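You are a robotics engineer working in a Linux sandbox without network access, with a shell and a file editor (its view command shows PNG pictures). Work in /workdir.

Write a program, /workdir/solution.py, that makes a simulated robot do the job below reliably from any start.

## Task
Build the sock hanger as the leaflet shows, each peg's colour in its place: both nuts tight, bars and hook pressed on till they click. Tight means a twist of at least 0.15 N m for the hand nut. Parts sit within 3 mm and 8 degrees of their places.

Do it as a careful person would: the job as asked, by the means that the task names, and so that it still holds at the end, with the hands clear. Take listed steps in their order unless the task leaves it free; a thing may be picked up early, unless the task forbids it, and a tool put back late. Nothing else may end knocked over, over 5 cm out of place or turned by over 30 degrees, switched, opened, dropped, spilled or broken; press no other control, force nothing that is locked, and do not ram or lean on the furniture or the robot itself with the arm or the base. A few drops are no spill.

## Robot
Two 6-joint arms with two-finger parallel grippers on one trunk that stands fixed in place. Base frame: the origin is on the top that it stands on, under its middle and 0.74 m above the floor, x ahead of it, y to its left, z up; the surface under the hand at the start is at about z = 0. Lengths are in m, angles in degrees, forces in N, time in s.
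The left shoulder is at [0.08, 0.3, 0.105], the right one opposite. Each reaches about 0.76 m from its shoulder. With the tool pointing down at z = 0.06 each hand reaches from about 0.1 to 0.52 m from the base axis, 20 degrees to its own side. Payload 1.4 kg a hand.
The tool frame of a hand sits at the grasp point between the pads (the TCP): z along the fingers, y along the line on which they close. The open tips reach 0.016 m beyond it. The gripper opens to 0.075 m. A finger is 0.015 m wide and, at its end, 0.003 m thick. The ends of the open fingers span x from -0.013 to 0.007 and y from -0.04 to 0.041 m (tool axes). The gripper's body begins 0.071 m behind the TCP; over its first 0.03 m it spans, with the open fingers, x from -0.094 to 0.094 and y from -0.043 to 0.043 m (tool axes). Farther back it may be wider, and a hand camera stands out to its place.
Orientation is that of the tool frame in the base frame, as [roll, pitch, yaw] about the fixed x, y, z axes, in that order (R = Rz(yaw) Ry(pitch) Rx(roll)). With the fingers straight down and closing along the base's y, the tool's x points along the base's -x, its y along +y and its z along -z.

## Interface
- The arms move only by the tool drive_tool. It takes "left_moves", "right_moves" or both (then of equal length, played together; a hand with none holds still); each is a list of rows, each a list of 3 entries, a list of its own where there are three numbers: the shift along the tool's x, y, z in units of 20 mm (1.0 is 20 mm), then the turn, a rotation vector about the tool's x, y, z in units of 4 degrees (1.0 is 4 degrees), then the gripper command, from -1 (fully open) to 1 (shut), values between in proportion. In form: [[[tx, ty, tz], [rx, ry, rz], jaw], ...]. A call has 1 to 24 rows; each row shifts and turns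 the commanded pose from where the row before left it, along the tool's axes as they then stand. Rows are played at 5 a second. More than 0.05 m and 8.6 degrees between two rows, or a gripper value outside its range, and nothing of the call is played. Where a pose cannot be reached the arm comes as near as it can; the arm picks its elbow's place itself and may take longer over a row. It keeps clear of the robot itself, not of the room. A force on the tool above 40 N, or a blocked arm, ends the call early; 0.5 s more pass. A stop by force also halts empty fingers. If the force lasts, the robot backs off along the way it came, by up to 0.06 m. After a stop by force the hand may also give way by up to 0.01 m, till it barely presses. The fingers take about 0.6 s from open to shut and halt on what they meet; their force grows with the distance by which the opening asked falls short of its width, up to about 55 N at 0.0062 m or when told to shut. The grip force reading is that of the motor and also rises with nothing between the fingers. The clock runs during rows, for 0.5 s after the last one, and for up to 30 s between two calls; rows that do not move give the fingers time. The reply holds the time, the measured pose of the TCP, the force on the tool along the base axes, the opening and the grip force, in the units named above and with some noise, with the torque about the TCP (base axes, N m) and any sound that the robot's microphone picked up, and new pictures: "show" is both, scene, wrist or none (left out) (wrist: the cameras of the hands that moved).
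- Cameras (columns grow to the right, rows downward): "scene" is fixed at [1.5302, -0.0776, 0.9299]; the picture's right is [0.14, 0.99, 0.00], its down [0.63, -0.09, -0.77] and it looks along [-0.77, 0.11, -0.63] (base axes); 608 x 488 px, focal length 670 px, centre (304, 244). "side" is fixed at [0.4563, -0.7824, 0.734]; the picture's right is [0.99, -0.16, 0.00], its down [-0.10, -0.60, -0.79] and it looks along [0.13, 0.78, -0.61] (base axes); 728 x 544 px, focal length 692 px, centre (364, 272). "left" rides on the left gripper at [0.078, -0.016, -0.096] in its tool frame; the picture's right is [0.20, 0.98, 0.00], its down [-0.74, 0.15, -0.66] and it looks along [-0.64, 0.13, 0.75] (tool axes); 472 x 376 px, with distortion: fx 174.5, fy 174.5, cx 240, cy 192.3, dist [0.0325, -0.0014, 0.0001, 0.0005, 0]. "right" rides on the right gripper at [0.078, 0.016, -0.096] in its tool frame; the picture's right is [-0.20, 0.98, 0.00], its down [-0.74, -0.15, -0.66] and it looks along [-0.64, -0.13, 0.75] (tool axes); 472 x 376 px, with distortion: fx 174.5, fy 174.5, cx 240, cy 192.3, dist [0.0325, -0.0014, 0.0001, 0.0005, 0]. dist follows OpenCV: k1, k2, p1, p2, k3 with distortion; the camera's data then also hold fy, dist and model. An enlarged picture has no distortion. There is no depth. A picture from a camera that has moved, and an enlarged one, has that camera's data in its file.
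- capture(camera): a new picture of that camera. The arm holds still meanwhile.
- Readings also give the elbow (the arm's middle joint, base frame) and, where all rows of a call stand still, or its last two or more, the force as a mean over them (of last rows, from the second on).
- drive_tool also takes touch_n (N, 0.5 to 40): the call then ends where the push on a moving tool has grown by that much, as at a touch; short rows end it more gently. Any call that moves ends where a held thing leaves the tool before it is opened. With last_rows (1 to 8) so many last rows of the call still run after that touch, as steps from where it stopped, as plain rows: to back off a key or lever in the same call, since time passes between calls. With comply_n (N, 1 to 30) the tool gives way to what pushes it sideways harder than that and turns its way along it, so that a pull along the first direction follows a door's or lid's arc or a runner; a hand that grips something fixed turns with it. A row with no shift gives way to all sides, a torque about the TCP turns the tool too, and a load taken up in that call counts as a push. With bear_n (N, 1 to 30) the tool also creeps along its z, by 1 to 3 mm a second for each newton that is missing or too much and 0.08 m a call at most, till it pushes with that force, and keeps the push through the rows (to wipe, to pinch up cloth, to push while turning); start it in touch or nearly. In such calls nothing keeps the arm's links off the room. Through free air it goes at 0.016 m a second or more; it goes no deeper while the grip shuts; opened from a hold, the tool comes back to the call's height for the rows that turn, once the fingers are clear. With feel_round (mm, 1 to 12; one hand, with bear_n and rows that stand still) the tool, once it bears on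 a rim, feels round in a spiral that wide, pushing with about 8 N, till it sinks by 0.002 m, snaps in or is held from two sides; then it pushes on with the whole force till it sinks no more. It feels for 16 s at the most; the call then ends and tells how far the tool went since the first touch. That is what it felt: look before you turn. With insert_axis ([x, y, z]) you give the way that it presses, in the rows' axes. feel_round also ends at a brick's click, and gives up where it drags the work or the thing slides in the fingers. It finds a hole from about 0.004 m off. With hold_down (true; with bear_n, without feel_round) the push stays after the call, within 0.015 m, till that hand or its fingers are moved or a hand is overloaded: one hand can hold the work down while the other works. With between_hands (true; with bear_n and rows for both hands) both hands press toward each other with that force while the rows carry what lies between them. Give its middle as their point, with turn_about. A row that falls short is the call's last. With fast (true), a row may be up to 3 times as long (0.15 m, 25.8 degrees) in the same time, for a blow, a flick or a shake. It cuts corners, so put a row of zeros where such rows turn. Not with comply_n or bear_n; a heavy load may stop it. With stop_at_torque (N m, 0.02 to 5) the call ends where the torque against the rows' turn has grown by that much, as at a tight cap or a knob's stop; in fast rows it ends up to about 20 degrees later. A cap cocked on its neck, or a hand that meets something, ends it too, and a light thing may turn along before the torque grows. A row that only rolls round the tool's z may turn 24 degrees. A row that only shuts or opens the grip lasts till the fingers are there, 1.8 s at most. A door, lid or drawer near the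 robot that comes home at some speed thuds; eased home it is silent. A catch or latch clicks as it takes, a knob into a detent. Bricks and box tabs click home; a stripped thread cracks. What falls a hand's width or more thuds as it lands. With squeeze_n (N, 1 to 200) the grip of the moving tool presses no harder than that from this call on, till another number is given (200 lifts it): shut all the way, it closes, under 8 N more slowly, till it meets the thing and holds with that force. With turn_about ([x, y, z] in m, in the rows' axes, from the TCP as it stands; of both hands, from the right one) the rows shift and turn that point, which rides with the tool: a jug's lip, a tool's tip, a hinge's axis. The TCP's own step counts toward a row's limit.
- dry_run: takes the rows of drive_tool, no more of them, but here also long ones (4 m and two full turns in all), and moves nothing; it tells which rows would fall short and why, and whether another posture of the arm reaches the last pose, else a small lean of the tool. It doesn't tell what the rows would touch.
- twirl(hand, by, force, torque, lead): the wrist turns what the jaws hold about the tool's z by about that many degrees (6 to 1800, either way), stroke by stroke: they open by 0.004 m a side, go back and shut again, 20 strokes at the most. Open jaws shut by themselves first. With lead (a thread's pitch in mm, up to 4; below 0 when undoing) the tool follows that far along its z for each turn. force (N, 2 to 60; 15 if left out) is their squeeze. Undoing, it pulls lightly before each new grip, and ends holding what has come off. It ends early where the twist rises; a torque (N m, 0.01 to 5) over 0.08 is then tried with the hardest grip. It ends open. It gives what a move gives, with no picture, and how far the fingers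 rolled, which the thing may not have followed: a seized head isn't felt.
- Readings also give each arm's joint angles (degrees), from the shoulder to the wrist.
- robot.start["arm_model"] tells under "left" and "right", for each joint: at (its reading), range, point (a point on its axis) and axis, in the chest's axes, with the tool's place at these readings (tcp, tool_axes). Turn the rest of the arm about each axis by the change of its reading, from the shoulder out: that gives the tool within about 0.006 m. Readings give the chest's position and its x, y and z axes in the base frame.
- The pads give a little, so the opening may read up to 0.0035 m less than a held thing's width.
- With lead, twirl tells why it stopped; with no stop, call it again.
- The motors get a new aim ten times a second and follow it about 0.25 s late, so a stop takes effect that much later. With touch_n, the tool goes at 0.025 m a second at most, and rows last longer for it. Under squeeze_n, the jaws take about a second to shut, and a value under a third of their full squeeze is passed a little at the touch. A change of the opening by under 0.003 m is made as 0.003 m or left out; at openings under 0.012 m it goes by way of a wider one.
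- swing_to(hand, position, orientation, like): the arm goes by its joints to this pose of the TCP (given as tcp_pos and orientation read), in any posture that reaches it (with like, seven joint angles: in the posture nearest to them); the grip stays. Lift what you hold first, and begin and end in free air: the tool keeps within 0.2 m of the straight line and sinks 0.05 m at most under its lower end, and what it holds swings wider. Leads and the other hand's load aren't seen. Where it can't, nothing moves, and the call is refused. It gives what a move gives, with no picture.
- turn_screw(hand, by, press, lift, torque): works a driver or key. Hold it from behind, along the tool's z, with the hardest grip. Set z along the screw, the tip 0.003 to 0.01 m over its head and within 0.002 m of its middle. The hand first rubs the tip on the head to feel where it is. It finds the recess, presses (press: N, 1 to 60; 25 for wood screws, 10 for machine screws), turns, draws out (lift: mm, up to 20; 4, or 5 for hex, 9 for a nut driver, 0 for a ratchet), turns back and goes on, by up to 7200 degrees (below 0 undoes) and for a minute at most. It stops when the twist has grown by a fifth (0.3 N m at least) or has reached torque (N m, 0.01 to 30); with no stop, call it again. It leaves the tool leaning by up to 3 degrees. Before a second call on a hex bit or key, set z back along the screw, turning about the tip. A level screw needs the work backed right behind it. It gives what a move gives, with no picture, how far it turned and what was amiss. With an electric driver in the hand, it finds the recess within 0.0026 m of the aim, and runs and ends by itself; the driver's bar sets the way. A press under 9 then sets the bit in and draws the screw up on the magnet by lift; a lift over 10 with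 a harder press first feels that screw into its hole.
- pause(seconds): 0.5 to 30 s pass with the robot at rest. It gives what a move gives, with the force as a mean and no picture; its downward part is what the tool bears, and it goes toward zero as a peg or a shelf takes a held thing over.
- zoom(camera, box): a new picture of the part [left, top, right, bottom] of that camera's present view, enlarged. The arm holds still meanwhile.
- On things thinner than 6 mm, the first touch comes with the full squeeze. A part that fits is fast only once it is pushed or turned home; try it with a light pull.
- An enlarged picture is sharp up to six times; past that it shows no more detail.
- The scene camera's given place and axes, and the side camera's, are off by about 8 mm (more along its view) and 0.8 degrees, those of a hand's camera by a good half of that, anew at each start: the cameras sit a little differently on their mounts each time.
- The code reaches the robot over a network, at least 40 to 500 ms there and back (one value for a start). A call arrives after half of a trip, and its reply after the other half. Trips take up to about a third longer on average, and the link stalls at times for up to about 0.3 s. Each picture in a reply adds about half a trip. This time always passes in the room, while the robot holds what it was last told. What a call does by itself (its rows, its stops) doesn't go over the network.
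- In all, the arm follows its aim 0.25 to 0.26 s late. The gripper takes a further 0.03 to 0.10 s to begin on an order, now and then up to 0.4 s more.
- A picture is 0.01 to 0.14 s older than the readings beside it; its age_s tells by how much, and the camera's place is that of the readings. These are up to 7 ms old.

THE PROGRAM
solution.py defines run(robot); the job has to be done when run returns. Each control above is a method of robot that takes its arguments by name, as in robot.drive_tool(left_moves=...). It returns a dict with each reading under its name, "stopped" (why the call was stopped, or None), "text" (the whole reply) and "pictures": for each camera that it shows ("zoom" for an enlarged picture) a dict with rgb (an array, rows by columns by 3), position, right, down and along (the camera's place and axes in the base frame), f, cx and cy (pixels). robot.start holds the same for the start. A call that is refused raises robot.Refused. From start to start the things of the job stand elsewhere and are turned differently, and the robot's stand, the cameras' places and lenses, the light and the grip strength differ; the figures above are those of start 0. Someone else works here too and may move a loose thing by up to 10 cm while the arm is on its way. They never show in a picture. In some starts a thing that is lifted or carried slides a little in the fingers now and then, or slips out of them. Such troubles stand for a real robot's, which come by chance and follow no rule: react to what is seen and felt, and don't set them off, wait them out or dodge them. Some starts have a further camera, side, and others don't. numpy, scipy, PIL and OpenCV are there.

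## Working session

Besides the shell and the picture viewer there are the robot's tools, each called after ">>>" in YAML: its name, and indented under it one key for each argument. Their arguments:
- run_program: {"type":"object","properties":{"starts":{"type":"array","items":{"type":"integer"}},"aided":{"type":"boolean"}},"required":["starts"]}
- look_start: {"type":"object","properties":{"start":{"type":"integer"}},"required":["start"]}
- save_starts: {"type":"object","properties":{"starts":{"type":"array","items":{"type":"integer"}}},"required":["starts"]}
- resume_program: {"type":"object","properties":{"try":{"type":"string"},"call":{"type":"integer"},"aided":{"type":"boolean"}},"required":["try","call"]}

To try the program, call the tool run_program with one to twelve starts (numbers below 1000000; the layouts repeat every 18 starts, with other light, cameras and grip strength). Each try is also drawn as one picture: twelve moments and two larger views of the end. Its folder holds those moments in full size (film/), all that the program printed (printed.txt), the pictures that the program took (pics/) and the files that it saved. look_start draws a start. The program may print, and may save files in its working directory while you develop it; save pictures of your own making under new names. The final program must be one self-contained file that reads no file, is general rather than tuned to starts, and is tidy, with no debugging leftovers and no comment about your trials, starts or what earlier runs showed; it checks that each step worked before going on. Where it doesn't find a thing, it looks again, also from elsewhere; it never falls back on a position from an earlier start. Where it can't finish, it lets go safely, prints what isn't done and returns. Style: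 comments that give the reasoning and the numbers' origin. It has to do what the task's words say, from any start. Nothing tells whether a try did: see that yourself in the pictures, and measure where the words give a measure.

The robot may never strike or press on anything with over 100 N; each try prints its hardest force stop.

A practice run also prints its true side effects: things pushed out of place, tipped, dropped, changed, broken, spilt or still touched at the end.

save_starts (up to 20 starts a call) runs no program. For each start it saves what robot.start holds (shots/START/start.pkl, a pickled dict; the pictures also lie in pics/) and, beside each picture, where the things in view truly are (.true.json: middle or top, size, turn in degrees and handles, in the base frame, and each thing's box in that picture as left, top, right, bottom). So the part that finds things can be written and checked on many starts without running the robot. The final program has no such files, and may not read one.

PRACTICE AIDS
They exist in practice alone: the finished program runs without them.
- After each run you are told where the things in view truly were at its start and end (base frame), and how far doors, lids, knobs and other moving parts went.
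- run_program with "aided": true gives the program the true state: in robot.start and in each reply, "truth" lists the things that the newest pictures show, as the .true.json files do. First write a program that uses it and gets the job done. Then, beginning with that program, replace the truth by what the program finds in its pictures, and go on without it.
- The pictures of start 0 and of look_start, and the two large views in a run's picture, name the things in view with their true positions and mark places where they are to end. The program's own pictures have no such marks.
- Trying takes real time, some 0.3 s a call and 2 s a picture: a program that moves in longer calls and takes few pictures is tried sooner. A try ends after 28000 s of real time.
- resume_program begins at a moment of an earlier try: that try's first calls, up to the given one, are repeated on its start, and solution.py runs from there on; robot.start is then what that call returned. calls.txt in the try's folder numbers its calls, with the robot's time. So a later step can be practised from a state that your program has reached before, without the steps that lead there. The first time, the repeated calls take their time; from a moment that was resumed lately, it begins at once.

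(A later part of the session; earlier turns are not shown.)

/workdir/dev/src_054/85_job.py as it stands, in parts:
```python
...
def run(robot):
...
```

>>> run_program:
  starts: [19,593456,37,75,38,42,43,44,45,47,48,50]

```text
start 19: the program ran to its end; ended at 1565 s after 1137 calls; force stops 0; side effects: none; picture: runs/054_start19/film.png
truly, at the start (base frame, m): hanging peg middle [0.387, 0.187, 0.055], turned 135.0 degrees; hanging peg middle [0.29, 0.089, 0.055], turned 135.0 degrees; hanging peg middle [0.324, 0.185, 0.055], turned 135.0 degrees; hanging peg middle [0.42, 0.219, 0.055], turned 135.0 degrees; hanging peg middle [0.322, 0.122, 0.055], turned 135.0 degrees; hanging peg middle [0.356, 0.218, 0.055], turned 135.0 degrees; hanging peg middle [0.259, 0.12, 0.055], turned 135.0 degrees; hanging peg middle [0.355, 0.154, 0.055], turned 135.0 degrees; hanging peg middle [0.389, 0.25, 0.055], turned 135.0 degrees; hanging peg middle [0.291, 0.153, 0.055], turned 135.0 degrees; hanger post middle [0.318, 0.269, 0.038], turned -135.0 degrees; cross bar middle [0.761, -0.252, 0.027], turned 135.0 degrees; cross bar middle [0.732, -0.223, 0.027], turned 135.0 degrees; cross bar middle [0.703, -0.194, 0.027], turned 135.0 degrees; cross bar middle [0.674, -0.165, 0.027], turned 135.0 degrees; hand nut middle [0.608, 0.042, 0.019], turned 135.0 degrees
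truly, at the end (base frame, m): hanging peg middle [0.48, 0.146, 0.081], turned 134.0 degrees; hanging peg middle [0.551, -0.162, 0.081], turned 134.0 degrees; hanging peg middle [0.669, -0.047, 0.081], turned 134.0 degrees; hanging peg middle [0.362, 0.032, 0.081], turned 135.0 degrees; hanging peg middle [0.401, -0.008, 0.081], turned 134.0 degrees; hanging peg middle [0.63, -0.008, 0.081], turned 134.0 degrees; hanging peg middle [0.513, -0.123, 0.081], turned 134.0 degrees; hanging peg middle [0.518, 0.107, 0.081], turned 134.0 degrees; hanging peg middle [0.397, 0.114, 0.067], turned 134.0 degrees; hanging peg middle [0.635, -0.129, 0.067], turned 134.0 degrees; hanger post middle [0.515, -0.007, 0.117], turned -46.0 degrees; cross bar middle [0.61, -0.104, 0.095], turned 134.0 degrees; cross bar middle [0.571, -0.065, 0.095], turned 134.0 degrees; cross bar middle [0.459, 0.049, 0.095], turned 134.0 degrees; cross bar middle [0.421, 0.089, 0.095], turned 134.0 degrees; hand nut middle [0.489, 0.019, 0.106], turned 140.0 degrees
[1137 1563s] cpu 1

start 593456: the program ran to its end; ended at 1303 s after 1015 calls; force stops 0; side effects: none; picture: runs/054_start593456/film.png
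truly, at the start (base frame, m): hanging peg middle [0.388, 0.186, 0.055], turned 135.0 degrees; hanging peg middle [0.29, 0.089, 0.055], turned 135.0 degrees; hanging peg middle [0.324, 0.185, 0.055], turned 135.0 degrees; hanging peg middle [0.42, 0.219, 0.055], turned 135.0 degrees; hanging peg middle [0.323, 0.121, 0.055], turned 135.0 degrees; hanging peg middle [0.357, 0.217, 0.055], turned 135.0 degrees; hanging peg middle [0.259, 0.12, 0.055], turned 135.0 degrees; hanging peg middle [0.355, 0.154, 0.055], turned 135.0 degrees; hanging peg middle [0.389, 0.25, 0.055], turned 135.0 degrees; hanging peg middle [0.292, 0.152, 0.055], turned 135.0 degrees; hanger post middle [0.318, 0.269, 0.038], turned -135.0 degrees; cross bar middle [0.761, -0.252, 0.027], turned 135.0 degrees; cross bar middle [0.732, -0.223, 0.027], turned 135.0 degrees; cross bar middle [0.703, -0.194, 0.027], turned 135.0 degrees; cross bar middle [0.674, -0.165, 0.027], turned 135.0 degrees; hand nut middle [0.608, 0.042, 0.019], turned 135.0 degrees
truly, at the end (base frame, m): hanging peg middle [0.478, 0.146, 0.081], turned 135.0 degrees; hanging peg middle [0.549, -0.163, 0.081], turned 135.0 degrees; hanging peg middle [0.667, -0.048, 0.081], turned 134.0 degrees; hanging peg middle [0.362, 0.03, 0.081], turned 135.0 degrees; hanging peg middle [0.517, 0.105, 0.081], turned 134.0 degrees; hanging peg middle [0.629, -0.009, 0.081], turned 134.0 degrees; hanging peg middle [0.511, -0.123, 0.081], turned 134.0 degrees; hanging peg middle [0.398, -0.009, 0.081], turned 134.0 degrees; hanging peg middle [0.395, 0.113, 0.067], turned 134.0 degrees; hanging peg middle [0.632, -0.131, 0.067], turned 135.0 degrees; hanger post middle [0.513, -0.008, 0.117], turned 135.0 degrees; cross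 bar middle [0.608, -0.105, 0.095], turned 134.0 degrees; cross bar middle [0.569, -0.066, 0.095], turned 134.0 degrees; cross bar middle [0.458, 0.048, 0.095], turned 134.0 degrees; cross bar middle [0.419, 0.088, 0.095], turned 135.0 degrees; hand nut middle [0.487, 0.018, 0.106], turned 139.0 degrees
[1015 1302s] cpu 1

start 37: the program ran to its end; ended at 1922 s after 1228 calls; force stops 0; side effects: none; picture: runs/054_start37/film.png
truly, at the start (base frame, m): hanging peg middle [0.387, 0.187, 0.055], turned 135.0 degrees; hanging peg middle [0.29, 0.089, 0.055], turned 135.0 degrees; hanging peg middle [0.324, 0.185, 0.055], turned 135.0 degrees; hanging peg middle [0.42, 0.219, 0.055], turned 135.0 degrees; hanging peg middle [0.322, 0.122, 0.055], turned 135.0 degrees; hanging peg middle [0.356, 0.218, 0.055], turned 135.0 degrees; hanging peg middle [0.259, 0.12, 0.055], turned 135.0 degrees; hanging peg middle [0.355, 0.154, 0.055], turned 135.0 degrees; hanging peg middle [0.389, 0.25, 0.055], turned 135.0 degrees; hanging peg middle [0.291, 0.153, 0.055], turned 135.0 degrees; hanger post middle [0.318, 0.269, 0.038], turned -135.0 degrees; cross bar middle [0.761, -0.252, 0.027], turned 135.0 degrees; cross bar middle [0.732, -0.223, 0.027], turned 135.0 degrees; cross bar middle [0.703, -0.194, 0.027], turned 135.0 degrees; cross bar middle [0.674, -0.165, 0.027], turned 135.0 degrees; hand nut middle [0.608, 0.042, 0.019], turned 135.0 degrees
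truly, at the end (base frame, m): hanging peg middle [0.481, 0.145, 0.081], turned 134.0 degrees; hanging peg middle [0.551, -0.162, 0.081], turned 134.0 degrees; hanging peg middle [0.669, -0.049, 0.081], turned 133.0 degrees; hanging peg middle [0.363, 0.031, 0.081], turned 134.0 degrees; hanging peg middle [0.519, 0.106, 0.081], turned 134.0 degrees; hanging peg middle [0.631, -0.01, 0.081], turned 135.0 degrees; hanging peg middle [0.512, -0.123, 0.081], turned 134.0 degrees; hanging peg middle [0.402, -0.009, 0.081], turned 135.0 degrees; hanging peg middle [0.398, 0.114, 0.067], turned 134.0 degrees; hanging peg middle [0.635, -0.131, 0.067], turned 134.0 degrees; hanger post middle [0.515, -0.009, 0.117], turned -46.0 degrees; cross bar middle [0.61, -0.106, 0.095], turned 134.0 degrees; cross bar middle [0.571, -0.066, 0.095], turned 133.0 degrees; cross bar middle [0.46, 0.049, 0.095], turned 135.0 degrees; cross bar middle [0.422, 0.088, 0.095], turned 134.0 degrees; hand nut middle [0.489, 0.018, 0.106], turned 154.0 degrees
Trying again, as the nut is not where it was.
Trying again, as the yellow slipped from the fingers.
[1228 1919s] cpu 1

start 75: the simulator could not run this start; take another

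start 38: the program ran to its end; ended at 1642 s after 1015 calls; force stops 0; side effects: none; picture: runs/054_start38/film.png
truly, at the start (base frame, m): hanging peg middle [0.387, 0.187, 0.055], turned 135.0 degrees; hanging peg middle [0.29, 0.089, 0.055], turned 135.0 degrees; hanging peg middle [0.324, 0.185, 0.055], turned 135.0 degrees; hanging peg middle [0.42, 0.219, 0.055], turned 135.0 degrees; hanging peg middle [0.322, 0.122, 0.055], turned 135.0 degrees; hanging peg middle [0.356, 0.218, 0.055], turned 135.0 degrees; hanging peg middle [0.259, 0.12, 0.055], turned 135.0 degrees; hanging peg middle [0.355, 0.154, 0.055], turned 135.0 degrees; hanging peg middle [0.389, 0.25, 0.055], turned 135.0 degrees; hanging peg middle [0.291, 0.153, 0.055], turned 135.0 degrees; hanger post middle [0.318, 0.269, 0.038], turned -135.0 degrees; cross bar middle [0.761, -0.252, 0.027], turned 135.0 degrees; cross bar middle [0.732, -0.223, 0.027], turned 135.0 degrees; cross bar middle [0.703, -0.194, 0.027], turned 135.0 degrees; cross bar middle [0.674, -0.165, 0.027], turned 135.0 degrees; hand nut middle [0.608, 0.042, 0.019], turned 135.0 degrees
truly, at the end (base frame, m): hanging peg middle [0.479, 0.148, 0.081], turned 134.0 degrees; hanging peg middle [0.549, -0.159, 0.081], turned 134.0 degrees; hanging peg middle [0.668, -0.045, 0.081], turned 134.0 degrees; hanging peg middle [0.361, 0.033, 0.081], turned 135.0 degrees; hanging peg middle [0.4, -0.006, 0.081], turned 134.0 degrees; hanging peg middle [0.629, -0.006, 0.081], turned 134.0 degrees; hanging peg middle [0.511, -0.12, 0.081], turned 134.0 degrees; hanging peg middle [0.517, 0.109, 0.081], turned 134.0 degrees; hanging peg middle [0.396, 0.116, 0.067], turned 134.0 degrees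; hanging peg middle [0.633, -0.128, 0.067], turned 135.0 degrees; hanger post middle [0.514, -0.005, 0.117], turned 135.0 degrees; cross bar middle [0.609, -0.102, 0.095], turned 134.0 degrees; cross bar middle [0.57, -0.063, 0.095], turned 134.0 degrees; cross bar middle [0.458, 0.051, 0.095], turned 134.0 degrees; cross bar middle [0.42, 0.091, 0.095], turned 134.0 degrees; hand nut middle [0.488, 0.021, 0.106], turned 139.0 degrees
[1015 1640s] cpu 1

start 42: the program ran to its end; ended at 1376 s after 1034 calls; force stops 0; side effects: none; picture: runs/054_start42/film.png
truly, at the start (base frame, m): hanging peg middle [0.387, 0.187, 0.055], turned 135.0 degrees; hanging peg middle [0.29, 0.089, 0.055], turned 135.0 degrees; hanging peg middle [0.324, 0.185, 0.055], turned 135.0 degrees; hanging peg middle [0.42, 0.219, 0.055], turned 135.0 degrees; hanging peg middle [0.322, 0.122, 0.055], turned 135.0 degrees; hanging peg middle [0.356, 0.218, 0.055], turned 135.0 degrees; hanging peg middle [0.259, 0.12, 0.055], turned 135.0 degrees; hanging peg middle [0.355, 0.154, 0.055], turned 135.0 degrees; hanging peg middle [0.389, 0.25, 0.055], turned 135.0 degrees; hanging peg middle [0.291, 0.153, 0.055], turned 135.0 degrees; hanger post middle [0.318, 0.269, 0.038], turned -135.0 degrees; cross bar middle [0.761, -0.252, 0.027], turned 135.0 degrees; cross bar middle [0.732, -0.223, 0.027], turned 135.0 degrees; cross bar middle [0.703, -0.194, 0.027], turned 135.0 degrees; cross bar middle [0.674, -0.165, 0.027], turned 135.0 degrees; hand nut middle [0.608, 0.042, 0.019], turned 135.0 degrees
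truly, at the end (base frame, m): hanging peg middle [0.477, 0.145, 0.081], turned 135.0 degrees; hanging peg middle [0.548, -0.162, 0.081], turned 134.0 degrees; hanging peg middle [0.667, -0.048, 0.081], turned 134.0 degrees; hanging peg middle [0.36, 0.03, 0.081], turned 135.0 degrees; hanging peg middle [0.51, -0.123, 0.081], turned 134.0 degrees; hanging peg middle [0.398, -0.008, 0.081], turned 134.0 degrees; hanging peg middle [0.628, -0.009, 0.081], turned 134.0 degrees; hanging peg middle [0.516, 0.105, 0.081], turned 134.0 degrees; hanging peg middle [0.394, 0.113, 0.067], turned 135.0 degrees; hanging peg middle [0.632, -0.13, 0.067], turned 134.0 degrees; hanger post middle [0.513, -0.008, 0.117], turned -46.0 degrees; cross bar middle [0.608, -0.105, 0.095], turned 134.0 degrees; cross bar middle [0.569, -0.066, 0.095], turned 134.0 degrees; cross bar middle [0.457, 0.049, 0.095], turned 134.0 degrees; cross bar middle [0.419, 0.088, 0.095], turned 135.0 degrees; hand nut middle [0.486, 0.019, 0.106], turned 149.0 degrees
[1034 1375s] cpu 1

start 43: the program ran to its end; ended at 1351 s after 1039 calls; force stops 0; side effects: none; picture: runs/054_start43/film.png
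truly, at the start (base frame, m): hanging peg middle [0.387, 0.187, 0.055], turned 135.0 degrees; hanging peg middle [0.29, 0.089, 0.055], turned 135.0 degrees; hanging peg middle [0.324, 0.185, 0.055], turned 135.0 degrees; hanging peg middle [0.42, 0.219, 0.055], turned 135.0 degrees; hanging peg middle [0.322, 0.122, 0.055], turned 135.0 degrees; hanging peg middle [0.356, 0.218, 0.055], turned 135.0 degrees; hanging peg middle [0.259, 0.12, 0.055], turned 135.0 degrees; hanging peg middle [0.355, 0.154, 0.055], turned 135.0 degrees; hanging peg middle [0.389, 0.25, 0.055], turned 135.0 degrees; hanging peg middle [0.291, 0.153, 0.055], turned 135.0 degrees; hanger post middle [0.318, 0.269, 0.038], turned -135.0 degrees; cross bar middle [0.761, -0.252, 0.027], turned 135.0 degrees; cross bar middle [0.732, -0.223, 0.027], turned 135.0 degrees; cross bar middle [0.703, -0.194, 0.027], turned 135.0 degrees; cross bar middle [0.674, -0.165, 0.027], turned 135.0 degrees; hand nut middle [0.608, 0.042, 0.019], turned 135.0 degrees
truly, at the end (base frame, m): hanging peg middle [0.477, 0.146, 0.081], turned 135.0 degrees; hanging peg middle [0.548, -0.163, 0.081], turned 135.0 degrees; hanging peg middle [0.665, -0.047, 0.081], turned 135.0 degrees; hanging peg middle [0.36, 0.031, 0.081], turned 135.0 degrees; hanging peg middle [0.398, -0.008, 0.081], turned 134.0 degrees; hanging peg middle [0.627, -0.008, 0.081], turned 134.0 degrees; hanging peg middle [0.51, -0.123, 0.081], turned 134.0 degrees; hanging peg middle [0.516, 0.107, 0.081], turned 134.0 degrees; hanging peg middle [0.394, 0.114, 0.067], turned 134.0 degrees; hanging peg middle [0.631, -0.13, 0.067], turned 135.0 degrees; hanger post middle [0.513, -0.008, 0.117], turned 135.0 degrees; cross bar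 middle [0.607, -0.105, 0.095], turned 135.0 degrees; cross bar middle [0.568, -0.065, 0.095], turned 134.0 degrees; cross bar middle [0.457, 0.049, 0.095], turned 134.0 degrees; cross bar middle [0.418, 0.089, 0.095], turned 135.0 degrees; hand nut middle [0.486, 0.019, 0.106], turned -150.0 degrees
[1039 1350s] cpu 1

start 44: the program ran to its end; ended at 1766 s after 1139 calls; force stops 0; side effects: none; picture: runs/054_start44/film.png
truly, at the start (base frame, m): hanging peg middle [0.387, 0.187, 0.055], turned 135.0 degrees; hanging peg middle [0.29, 0.089, 0.055], turned 135.0 degrees; hanging peg middle [0.324, 0.185, 0.055], turned 135.0 degrees; hanging peg middle [0.42, 0.219, 0.055], turned 135.0 degrees; hanging peg middle [0.322, 0.122, 0.055], turned 135.0 degrees; hanging peg middle [0.356, 0.218, 0.055], turned 135.0 degrees; hanging peg middle [0.259, 0.12, 0.055], turned 135.0 degrees; hanging peg middle [0.355, 0.154, 0.055], turned 135.0 degrees; hanging peg middle [0.389, 0.25, 0.055], turned 135.0 degrees; hanging peg middle [0.291, 0.153, 0.055], turned 135.0 degrees; hanger post middle [0.318, 0.269, 0.038], turned -135.0 degrees; cross bar middle [0.761, -0.252, 0.027], turned 135.0 degrees; cross bar middle [0.732, -0.223, 0.027], turned 135.0 degrees; cross bar middle [0.703, -0.194, 0.027], turned 135.0 degrees; cross bar middle [0.674, -0.165, 0.027], turned 135.0 degrees; hand nut middle [0.608, 0.042, 0.019], turned 135.0 degrees
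truly, at the end (base frame, m): hanging peg middle [0.475, 0.145, 0.081], turned 134.0 degrees; hanging peg middle [0.545, -0.163, 0.081], turned 134.0 degrees; hanging peg middle [0.663, -0.048, 0.081], turned 134.0 degrees; hanging peg middle [0.358, 0.031, 0.081], turned 134.0 degrees; hanging peg middle [0.507, -0.123, 0.081], turned 134.0 degrees; hanging peg middle [0.396, -0.009, 0.081], turned 134.0 degrees; hanging peg middle [0.625, -0.01, 0.081], turned 134.0 degrees; hanging peg middle [0.514, 0.106, 0.081], turned 134.0 degrees; hanging peg middle [0.392, 0.113, 0.067], turned 134.0 degrees; hanging peg middle [0.629, -0.131, 0.067], turned 134.0 degrees; hanger post middle [0.511, -0.009, 0.117], turned 134.0 degrees; cross bar middle [0.604, -0.105, 0.095], turned 134.0 degrees; cross bar middle [0.566, -0.066, 0.095], turned 134.0 degrees; cross bar middle [0.455, 0.049, 0.095], turned 134.0 degrees; cross bar middle [0.416, 0.088, 0.095], turned 134.0 degrees; hand nut middle [0.484, 0.019, 0.106], turned 143.0 degrees
[1139 1763s] cpu 1

start 45: the program ran to its end; ended at 1487 s after 1034 calls; force stops 0; side effects: none; picture: runs/054_start45/film.png
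truly, at the start (base frame, m): hanging peg middle [0.388, 0.187, 0.055], turned 135.0 degrees; hanging peg middle [0.29, 0.089, 0.055], turned 135.0 degrees; hanging peg middle [0.324, 0.186, 0.055], turned 135.0 degrees; hanging peg middle [0.42, 0.219, 0.055], turned 135.0 degrees; hanging peg middle [0.323, 0.122, 0.055], turned 135.0 degrees; hanging peg middle [0.357, 0.218, 0.055], turned 135.0 degrees; hanging peg middle [0.259, 0.121, 0.055], turned 135.0 degrees; hanging peg middle [0.355, 0.154, 0.055], turned 135.0 degrees; hanging peg middle [0.389, 0.251, 0.055], turned 135.0 degrees; hanging peg middle [0.292, 0.153, 0.055], turned 135.0 degrees; hanger post middle [0.319, 0.269, 0.038], turned -135.0 degrees; cross bar middle [0.761, -0.252, 0.027], turned 135.0 degrees; cross bar middle [0.732, -0.223, 0.027], turned 135.0 degrees; cross bar middle [0.703, -0.194, 0.027], turned 135.0 degrees; cross bar middle [0.674, -0.165, 0.027], turned 135.0 degrees; hand nut middle [0.608, 0.043, 0.019], turned 135.0 degrees
truly, at the end (base frame, m): hanging peg middle [0.477, 0.146, 0.081], turned 135.0 degrees; hanging peg middle [0.548, -0.162, 0.081], turned 134.0 degrees; hanging peg middle [0.667, -0.048, 0.081], turned 134.0 degrees; hanging peg middle [0.361, 0.03, 0.081], turned 135.0 degrees; hanging peg middle [0.398, -0.008, 0.081], turned 134.0 degrees; hanging peg middle [0.628, -0.008, 0.081], turned 134.0 degrees; hanging peg middle [0.511, -0.123, 0.081], turned 134.0 degrees; hanging peg middle [0.516, 0.106, 0.081], turned 133.0 degrees; hanging peg middle [0.395, 0.113, 0.067], turned 135.0 degrees; hanging peg middle [0.632, -0.13, 0.067], turned 134.0 degrees; hanger post middle [0.513, -0.008, 0.117], turned 135.0 degrees; cross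 bar middle [0.608, -0.105, 0.095], turned 134.0 degrees; cross bar middle [0.569, -0.065, 0.095], turned 134.0 degrees; cross bar middle [0.457, 0.049, 0.095], turned 134.0 degrees; cross bar middle [0.419, 0.088, 0.095], turned 135.0 degrees; hand nut middle [0.487, 0.019, 0.106], turned 151.0 degrees
[1034 1486s] cpu 1

start 47: the simulator could not run this start; take another

start 48: the program ran to its end; ended at 1476 s after 1049 calls; force stops 0; side effects: none; picture: runs/054_start48/film.png
truly, at the start (base frame, m): hanging peg middle [0.387, 0.187, 0.055], turned 135.0 degrees; hanging peg middle [0.29, 0.089, 0.055], turned 135.0 degrees; hanging peg middle [0.324, 0.185, 0.055], turned 135.0 degrees; hanging peg middle [0.42, 0.219, 0.055], turned 135.0 degrees; hanging peg middle [0.322, 0.122, 0.055], turned 135.0 degrees; hanging peg middle [0.356, 0.218, 0.055], turned 135.0 degrees; hanging peg middle [0.259, 0.12, 0.055], turned 135.0 degrees; hanging peg middle [0.355, 0.154, 0.055], turned 135.0 degrees; hanging peg middle [0.389, 0.25, 0.055], turned 135.0 degrees; hanging peg middle [0.291, 0.153, 0.055], turned 135.0 degrees; hanger post middle [0.318, 0.269, 0.038], turned -135.0 degrees; cross bar middle [0.761, -0.252, 0.027], turned 135.0 degrees; cross bar middle [0.732, -0.223, 0.027], turned 135.0 degrees; cross bar middle [0.703, -0.194, 0.027], turned 135.0 degrees; cross bar middle [0.674, -0.165, 0.027], turned 135.0 degrees; hand nut middle [0.608, 0.042, 0.019], turned 135.0 degrees
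truly, at the end (base frame, m): hanging peg middle [0.479, 0.145, 0.081], turned 135.0 degrees; hanging peg middle [0.549, -0.163, 0.081], turned 133.0 degrees; hanging peg middle [0.668, -0.049, 0.081], turned 133.0 degrees; hanging peg middle [0.362, 0.03, 0.081], turned 135.0 degrees; hanging peg middle [0.4, -0.009, 0.081], turned 134.0 degrees; hanging peg middle [0.629, -0.009, 0.081], turned 134.0 degrees; hanging peg middle [0.511, -0.124, 0.081], turned 134.0 degrees; hanging peg middle [0.517, 0.106, 0.081], turned 134.0 degrees; hanging peg middle [0.395, 0.113, 0.067], turned 134.0 degrees; hanging peg middle [0.633, -0.131, 0.067], turned 133.0 degrees; hanger post middle [0.514, -0.009, 0.117], turned -45.0 degrees; cross bar middle [0.608, -0.106, 0.095], turned 134.0 degrees; cross bar middle [0.57, -0.066, 0.095], turned 134.0 degrees; cross bar middle [0.458, 0.049, 0.095], turned 134.0 degrees; cross bar middle [0.42, 0.088, 0.095], turned 135.0 degrees; hand nut middle [0.488, 0.018, 0.106], turned 140.0 degrees
[1049 1475s] cpu 1

start 50: the program ran to its end; ended at 1444 s after 1126 calls; force stops 0; side effects: none; picture: runs/054_start50/film.png
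truly, at the start (base frame, m): hanging peg middle [0.387, 0.187, 0.055], turned 135.0 degrees; hanging peg middle [0.29, 0.089, 0.055], turned 135.0 degrees; hanging peg middle [0.324, 0.185, 0.055], turned 135.0 degrees; hanging peg middle [0.42, 0.219, 0.055], turned 135.0 degrees; hanging peg middle [0.323, 0.121, 0.055], turned 135.0 degrees; hanging peg middle [0.356, 0.218, 0.055], turned 135.0 degrees; hanging peg middle [0.259, 0.121, 0.055], turned 135.0 degrees; hanging peg middle [0.355, 0.154, 0.055], turned 135.0 degrees; hanging peg middle [0.389, 0.25, 0.055], turned 136.0 degrees; hanging peg middle [0.291, 0.153, 0.055], turned 135.0 degrees; hanger post middle [0.318, 0.269, 0.038], turned -135.0 degrees; cross bar middle [0.761, -0.252, 0.027], turned 135.0 degrees; cross bar middle [0.732, -0.223, 0.027], turned 135.0 degrees; cross bar middle [0.703, -0.194, 0.027], turned 135.0 degrees; cross bar middle [0.674, -0.165, 0.027], turned 135.0 degrees; hand nut middle [0.608, 0.042, 0.019], turned 135.0 degrees
truly, at the end (base frame, m): hanging peg middle [0.477, 0.147, 0.081], turned 134.0 degrees; hanging peg middle [0.547, -0.161, 0.081], turned 134.0 degrees; hanging peg middle [0.665, -0.046, 0.081], turned 134.0 degrees; hanging peg middle [0.359, 0.032, 0.081], turned 134.0 degrees; hanging peg middle [0.398, -0.008, 0.081], turned 135.0 degrees; hanging peg middle [0.626, -0.007, 0.081], turned 134.0 degrees; hanging peg middle [0.509, -0.122, 0.081], turned 134.0 degrees; hanging peg middle [0.515, 0.108, 0.081], turned 135.0 degrees; hanging peg middle [0.393, 0.115, 0.067], turned 134.0 degrees; hanging peg middle [0.631, -0.128, 0.067], turned 136.0 degrees; hanger post middle [0.511, -0.007, 0.117], turned 135.0 degrees; cross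 bar middle [0.606, -0.103, 0.095], turned 134.0 degrees; cross bar middle [0.568, -0.064, 0.095], turned 134.0 degrees; cross bar middle [0.456, 0.051, 0.095], turned 135.0 degrees; cross bar middle [0.417, 0.09, 0.095], turned 134.0 degrees; hand nut middle [0.485, 0.02, 0.106], turned 136.0 degrees
[1126 1444s] cpu 2
```

```bash
cd /workdir; ls runs/054_start37 runs/054_start37/film; for d in runs/054_start*; do [ -f $d/trace.txt ] || continue; echo "$d snaps $(grep -c "'snap'" $d/trace.txt) pecks $(grep -c ' peck ' $d/trace.txt) trouble $(grep -c TROUBLE $d/trace.txt) torque-stops $(grep -c 'STOPPED.*torque grew' $d/trace.txt) other-stops $(grep STOPPED $d/trace.txt | grep -vc 'torque grew') $(grep -o 'checkpoint end' $d/trace.txt)"; grep '\] leaflet \[' $d/trace.txt | sed -n '1p;$p' | cut -c1-90; done; grep -h EXTRA runs/054_*/trace.txt | sed 's/^\[[^]]*\] //' | sed 's/[0-9.]\+/N/g' | sort | uniq -c | sort -rn | head
```

```text
runs/054_start37:
calls.txt
cp_back.pkl
cp_bars.pkl
cp_blue.pkl
cp_end.pkl
cp_hook.pkl
cp_loose.pkl
cp_nut1.pkl
cp_nut2.pkl
cp_over.pkl
cp_parked.pkl
cp_post.pkl
cp_read.pkl
cp_ready.pkl
cp_red.pkl
cp_staged.pkl
cp_yellow.pkl
film
film.png
log.pkl
pics
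printed.txt
solution.py
trace.txt

runs/054_start37/film:
00_0s.png
01_86s.png
02_133s.png
03_212s.png
04_328s.png
05_449s.png
06_692s.png
07_900s.png
08_1113s.png
09_1370s.png
10_1600s.png
11_1922s.png
runs/054_start19 snaps 5 pecks 31 trouble 0 torque-stops 4 other-stops 0 checkpoint end
[35 61s] leaflet [-111.08 -194.58   -0.      0.     -0.     13.04]
[1072 1496s] leaflet [-103.44 -194.47   -0.      0.     -0.01    6.55]
runs/054_start37 snaps 5 pecks 29 trouble 2 torque-stops 6 other-stops 4 checkpoint end
[39 88s] leaflet [-113.45 -195.87   -0.      0.     -0.     12.85]
[1165 1840s] leaflet [-104.54 -200.07   -0.      0.     -0.01    5.66]
runs/054_start38 snaps 5 pecks 21 trouble 0 torque-stops 4 other-stops 0 checkpoint end
[45 91s] leaflet [ -76.84 -178.21    0.     -0.     -0.      7.01]
[961 1572s] leaflet [ -67.04 -177.47    0.     -0.01   -0.01    1.46]
runs/054_start42 snaps 5 pecks 24 trouble 0 torque-stops 4 other-stops 0 checkpoint end
[35 59s] leaflet [ -63.94 -171.88    0.      0.     -0.      0.2 ]
[973 1316s] leaflet [ -66.18 -174.58   -0.      0.     -0.01    0.03]
runs/054_start43 snaps 5 pecks 28 trouble 0 torque-stops 4 other-stops 1 checkpoint end
[35 57s] leaflet [ -61.65 -160.84   -0.     -0.     -0.     -1.28]
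[985 1300s] leaflet [ -60.59 -161.06   -0.     -0.     -0.01   -1.54]
runs/054_start44 snaps 5 pecks 27 trouble 0 torque-stops 4 other-stops 0 checkpoint end
[36 69s] leaflet [ -69.25 -173.91   -0.     -0.      0.      1.22]
[1081 1691s] leaflet [ -67.1  -173.82   -0.     -0.01    0.      0.98]
runs/054_start45 snaps 5 pecks 23 trouble 0 torque-stops 4 other-stops 0 checkpoint end
[35 62s] leaflet [ -64.67 -160.54   -0.      0.     -0.01   -8.17]
[979 1423s] leaflet [ -63.03 -162.74   -0.      0.     -0.01   -8.45]
runs/054_start48 snaps 5 pecks 22 trouble 0 torque-stops 5 other-stops 2 checkpoint end
[35 60s] leaflet [ -51.01 -170.06   -0.      0.      0.      1.08]
[993 1419s] leaflet [ -52.1  -172.2    -0.      0.     -0.      1.18]
runs/054_start50 snaps 5 pecks 25 trouble 0 torque-stops 4 other-stops 2 checkpoint end
[35 57s] leaflet [ -92.33 -176.38   -0.      0.     -0.      7.48]
[1069 1386s] leaflet [ -90.13 -180.81   -0.      0.     -0.01    3.35]
runs/054_start593456 snaps 5 pecks 25 trouble 0 torque-stops 4 other-stops 0 checkpoint end
[37 57s] leaflet [ -82.88 -171.32   -0.     -0.     -0.      7.75]
[959 1249s] leaflet [ -74.34 -170.66    0.     -0.     -0.      3.94]
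     50 EXTRA {'heard': 'snap'}
```

View /workdir/runs/054_start37/film.png

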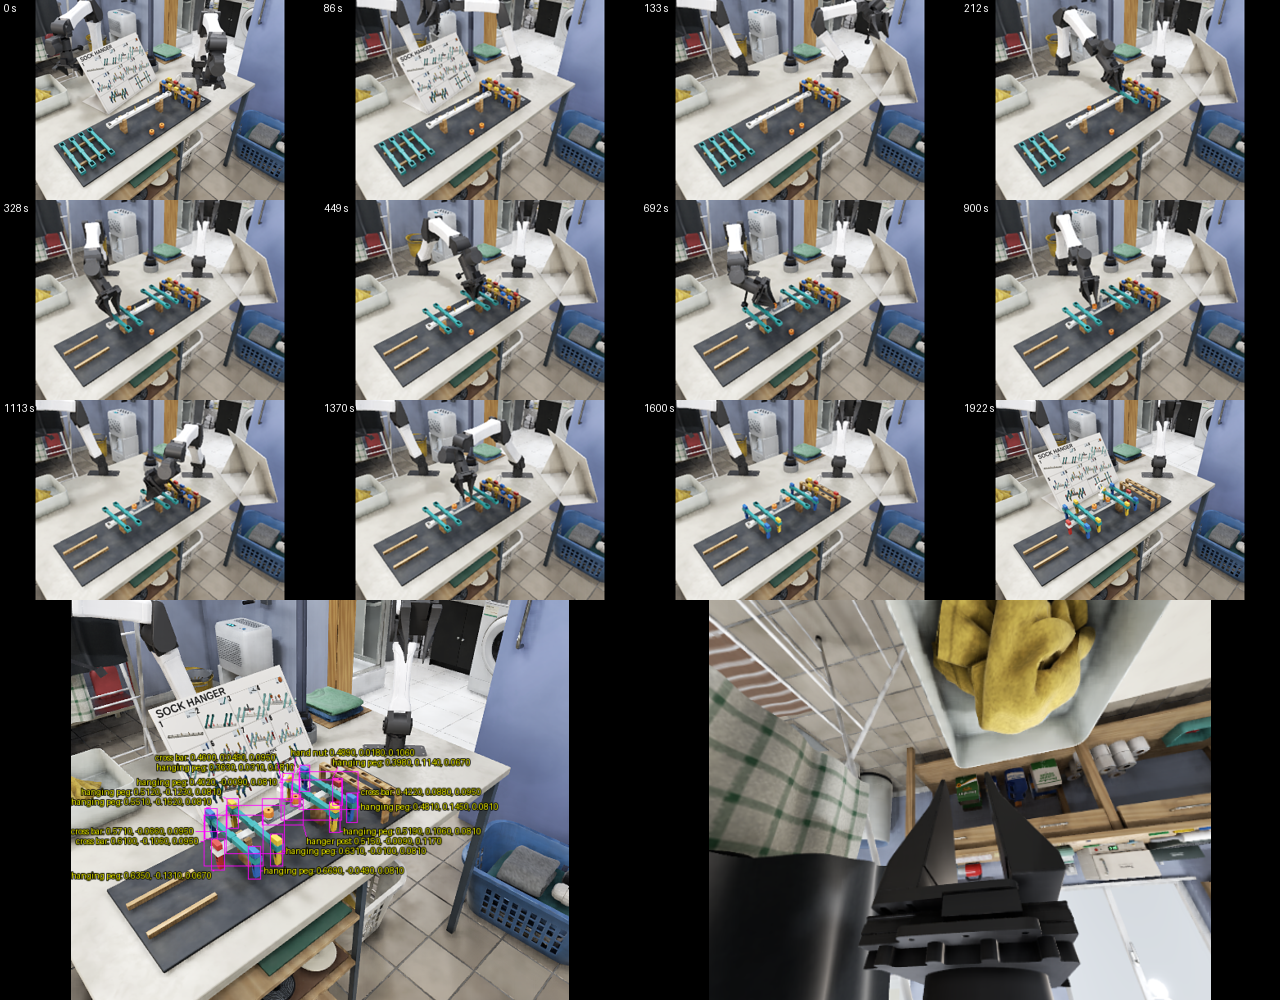

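```bash
cd /workdir; for s in 37 43 48 50; do echo == $s; grep -n -B2 -A3 'STOPPED' runs/054_start$s/trace.txt | grep -v "torque grew" | grep -B2 -A2 STOPPED | cut -c1-190; done | head -70; echo; grep -B4 -A14 "TROUBLE the nut" runs/054_start37/trace.txt | cut -c1-170
```

```text
== 37
509-[625 966s] fit 278 0.75/382 right:1.3,0.3 nut:0.0,0.0(0.00/0) spine:1.7,0.3(0.90/68) cpu0.2
510-[625 966s] nut [38.18 -0.41  7.  ] -369
511:[627 972s] STOPPED drive_tool stopped in row 9 (right hand): the held thing left the tool; the commanded pose is now the measured one
512-[627 972s]   turn 50 33 0.0 stopped in row 9 (right hand): the held thing left the tool; the commanded pose is now the measured one ['stopped', 'stopped in row 9 (right hand)']
513-[631 976s] fit 279 0.79/377 right:1.3,0.3 nut:0.0,0.0(0.00/0) spine:0.8,1.1(0.95/80) cpu0.2
--
618-[799 1325s] fit 333 0.81/435 left:2.1,0.2 nut:0.1,0.0(0.67/33) spine:0.3,0.2(0.97/79) cpu0.1
619-[799 1325s] nut [-37.99   0.27   7.15] -143
620:[803 1333s] STOPPED drive_tool stopped in row 10 (left hand): the held thing left the tool; the commanded pose is now the measured one
621-[803 1333s]   turn 40 45 0.0 stopped in row 10 (left hand): the held thing left the tool; the commanded pose is now the measured one ['stopped', 'stopped in row 10 (left hand)']
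622-[807 1339s] fit 334 0.80/412 left:1.6,0.3 nut:0.2,0.0(0.69/39) spine:0.7,0.2(0.97/80) cpu0.1
--
626-[813 1349s] fit 335 0.79/402 left:1.1,0.4 nut:0.2,0.0(0.53/38) spine:0.6,0.1(0.99/78) cpu0.1
627-[813 1349s] nut [-38.1    0.35   6.83] -214
628:[816 1358s] STOPPED drive_tool stopped in row 13 (left hand): the held thing left the tool; the commanded pose is now the measured one
629-[816 1358s]   turn 40 57 0.0 stopped in row 13 (left hand): the held thing left the tool; the commanded pose is now the measured one ['stopped', 'stopped in row 13 (left hand)']
630-[820 1363s] fit 336 0.78/408 left:1.8,0.3 nut:0.0,0.0(0.69/35) spine:0.8,0.2(0.95/80) cpu0.1
--
717-[950 1537s] fit 375 0.72/446 left:1.1,0.3 cpu0.2
718-[951 1538s]   grip [0.04 0.84 0.55]
719:[953 1542s] STOPPED drive_tool stopped in row 3 (left hand): the held thing left the tool; the commanded pose is now the measured one
720-[953 1542s] TROUBLE the yellow slipped from the fingers
721-[958 1546s] fit 376 0.83/2018 tray:0.3,0.0(0.78/1002) cpu0.4
== 43
329-[300 304s] EXTRA {'heard': 'snap'}
330-[300 304s]   push right 25 [ -2.55  -0.49 -14.41] [-1.96  1.1   0.39] [-4.7 -4.  25.3] [ 0.38 10.65  5.65 12.63  3.76 -0.23]
331:[301 305s] STOPPED swing_to stopped (right hand): the arm was blocked; the commanded pose is now the measured one
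332-[301 305s]   push right 17 [-1.49  4.44  1.91] [0.43 0.37 0.54] [-0.2 -0.2  6.8] None
333-[302 306s]   push right 9 [-0.    0.57 -0.36] [0.1  0.32 0.12] [-0.1  1.1  7.6] [-0.14  2.01  2.78  4.66  1.96  0.53]
== 48
430-[514 720s] fit 219 0.83/458 right:2.1,0.4 nut:0.0,0.0(0.00/0) spine:0.4,0.1(0.82/120) cpu0.2
431-[514 720s] nut [37.85  0.17  7.  ] -67
432:[517 729s] STOPPED drive_tool stopped in row 16 (right hand): the held thing left the tool; the commanded pose is now the measured one
433-[517 729s]   turn 40 66 0.0 stopped in row 16 (right hand): the held thing left the tool; the commanded pose is now the measured one ['stopped', 'stopped in row 16 (right hand)']
434-[521 734s] fit 220 0.73/466 right:2.1,0.4 nut:0.0,0.0(0.00/0) spine:2.0,0.9(0.78/121) cpu0.2
--
438-[527 740s] fit 221 0.86/425 right:1.2,0.2 nut:0.0,0.0(0.00/0) spine:1.6,0.8(0.87/95) cpu0.2
439-[527 740s] nut [37.85  0.17  7.  ] -134
440:[533 749s] STOPPED drive_tool stopped in row 7 (right hand): the held thing left the tool; the commanded pose is now the measured one
441-[533 749s]   turn 40 24 0.0 stopped in row 7 (right hand): the held thing left the tool; the commanded pose is now the measured one ['stopped', 'stopped in row 7 (right hand)']
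442-[537 753s] fit 222 0.81/498 right:2.3,0.5 nut:0.0,0.0(0.00/0) spine:0.6,0.2(0.85/124) cpu0.2
== 50
277-[247 264s]   push right 24 [ -2.32   0.46 -15.38] [1.37 0.75 0.01] [ 0.6  1.7 20.8] [-0.63  8.27  6.89 16.55  4.49  0.32]
278-[248 265s]   push right 25 [ -3.44   0.45 -21.94] [-2.43  1.63  0.15] [-5.9 -0.5 22.4] [ 0.23 10.3   6.01 16.79  6.04 -0.73]
279:[249 266s] STOPPED swing_to stopped (right hand): the arm was blocked; the commanded pose is now the measured one
280-[249 266s]   push right 26 [-2.77  8.95 -4.04] [0.67 0.87 0.79] [-0.1 -1.6  5.1] None
281-[250 267s]   push right 24.2 [ -2.65   0.67 -14.85] [-1.15  1.66  0.15] [ 7.5  4.  20. ] [-0.81  7.32  6.73 17.04  4.19  0.52]
--
349-[335 338s]   push right 25 [ -3.44  -0.75 -21.34] [-2.59  1.63  0.24] [-4.7 -1.6 23.9] [ 0.28 10.25  5.86 15.19  5.68 -0.7 ]
350-[336 338s]   push right 26 [ -3.99  -0.04 -16.11] [ 1.16 -0.79  0.32] [ 4.9  1.6 26.3] [ 0.15  9.16  7.35 17.    5.45 -0.43]
351:[337 340s] STOPPED swing_to stopped (right hand): the arm was blocked; the commanded pose is now the measured one
352-[337 340s] EXTRA {'heard': 'snap'}
353-[337 340s]   push right 27 [-2.66  6.34  5.19] [2.47 0.79 0.69] [-3.7 -0.6  7.8] None

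[647 994s] checkpoint nut1
[647 994s] cpu 10
[647 994s] plan nut 3.1 110 [('left', [30.0, 100.0, 8.0], (50, -19), 43), ('left', [-37.0, -1.0, 106.0], (50, 9), 77)]
[651 1005s] fit 282 0.72/532 left:1.5,0.2 cam:0.6,0.0 nut:1.0,0.0(0.00/76) cpu0.1
[651 1005s] TROUBLE the nut is not where it was
[655 1009s] fit 283 0.82/1458 tray:0.2,0.0(0.75/808) cpu0.4
[655 1009s] tray [-0.17 -0.1  -0.   -0.   -0.01  0.03]
[657 1009s] fit 284 0.00/0 blue:0.0,0.0(0.00/0) cpu0.0
[657 1009s] fit 285 1.00/10 blue:0.3,0.2(1.00/10) cpu0.0
[657 1009s] fit 286 0.96/23 blue:0.1,1.0(0.96/23) cpu0.0
[657 1009s] fit 287 0.00/0 blue:0.0,0.0(0.00/0) cpu0.0
[657 1009s] fit 288 0.00/0 yellow:0.0,0.0(0.00/0) cpu0.0
[657 1009s] fit 289 0.00/0 yellow:0.0,0.0(0.00/0) cpu0.0
[657 1009s] fit 290 0.00/0 yellow:0.0,0.0(0.00/0) cpu0.0
[657 1009s] fit 291 0.00/0 yellow:0.0,0.0(0.00/0) cpu0.0
[657 1009s] fit 292 0.00/0 red:0.0,0.0(0.00/0) cpu0.0
[657 1009s] fit 293 0.00/0 red:0.0,0.0(0.00/0) cpu0.0
[657 1009s] fit 294 0.00/0 hook:0.0,0.0(0.00/0) cpu0.0
[657 1009s] strays []
```

```bash
cd /workdir; cat > dev/ends.py <<'E'
"""OUT run...: the last enlarged picture of the hanger by the scene camera, and the last film frame, for each run."""
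import sys,glob,os,json,cv2,numpy as np
tiles=[]
for d in sum((sorted(glob.glob('/workdir/runs/'+g)) for g in sys.argv[2:]),[]):
    fs=sorted(glob.glob(d+'/pics/*_zoom.png'),key=lambda f:int(os.path.basename(f).split('_')[0]))
    if not fs: continue
    z=cv2.resize(cv2.imread(fs[-2]),(400,320),interpolation=cv2.INTER_AREA)
    f=cv2.resize(cv2.imread(sorted(glob.glob(d+'/film/*.png'))[-1]),(260,208),interpolation=cv2.INTER_AREA)
    t=np.zeros((320,660,3),np.uint8); t[:,:400]=z; t[112:,400:]=f
    cv2.putText(t,os.path.basename(d),(410,60),0,.7,(255,255,255),2); tiles.append(t)
while len(tiles)%2: tiles.append(0*tiles[0])
cv2.imwrite('/workdir/view/'+sys.argv[1]+'.png',np.vstack([np.hstack(tiles[i:i+2]) for i in range(0,len(tiles),2)]))
E
python3 dev/ends.py m82 '054_*'
```

```text
(no output)
```

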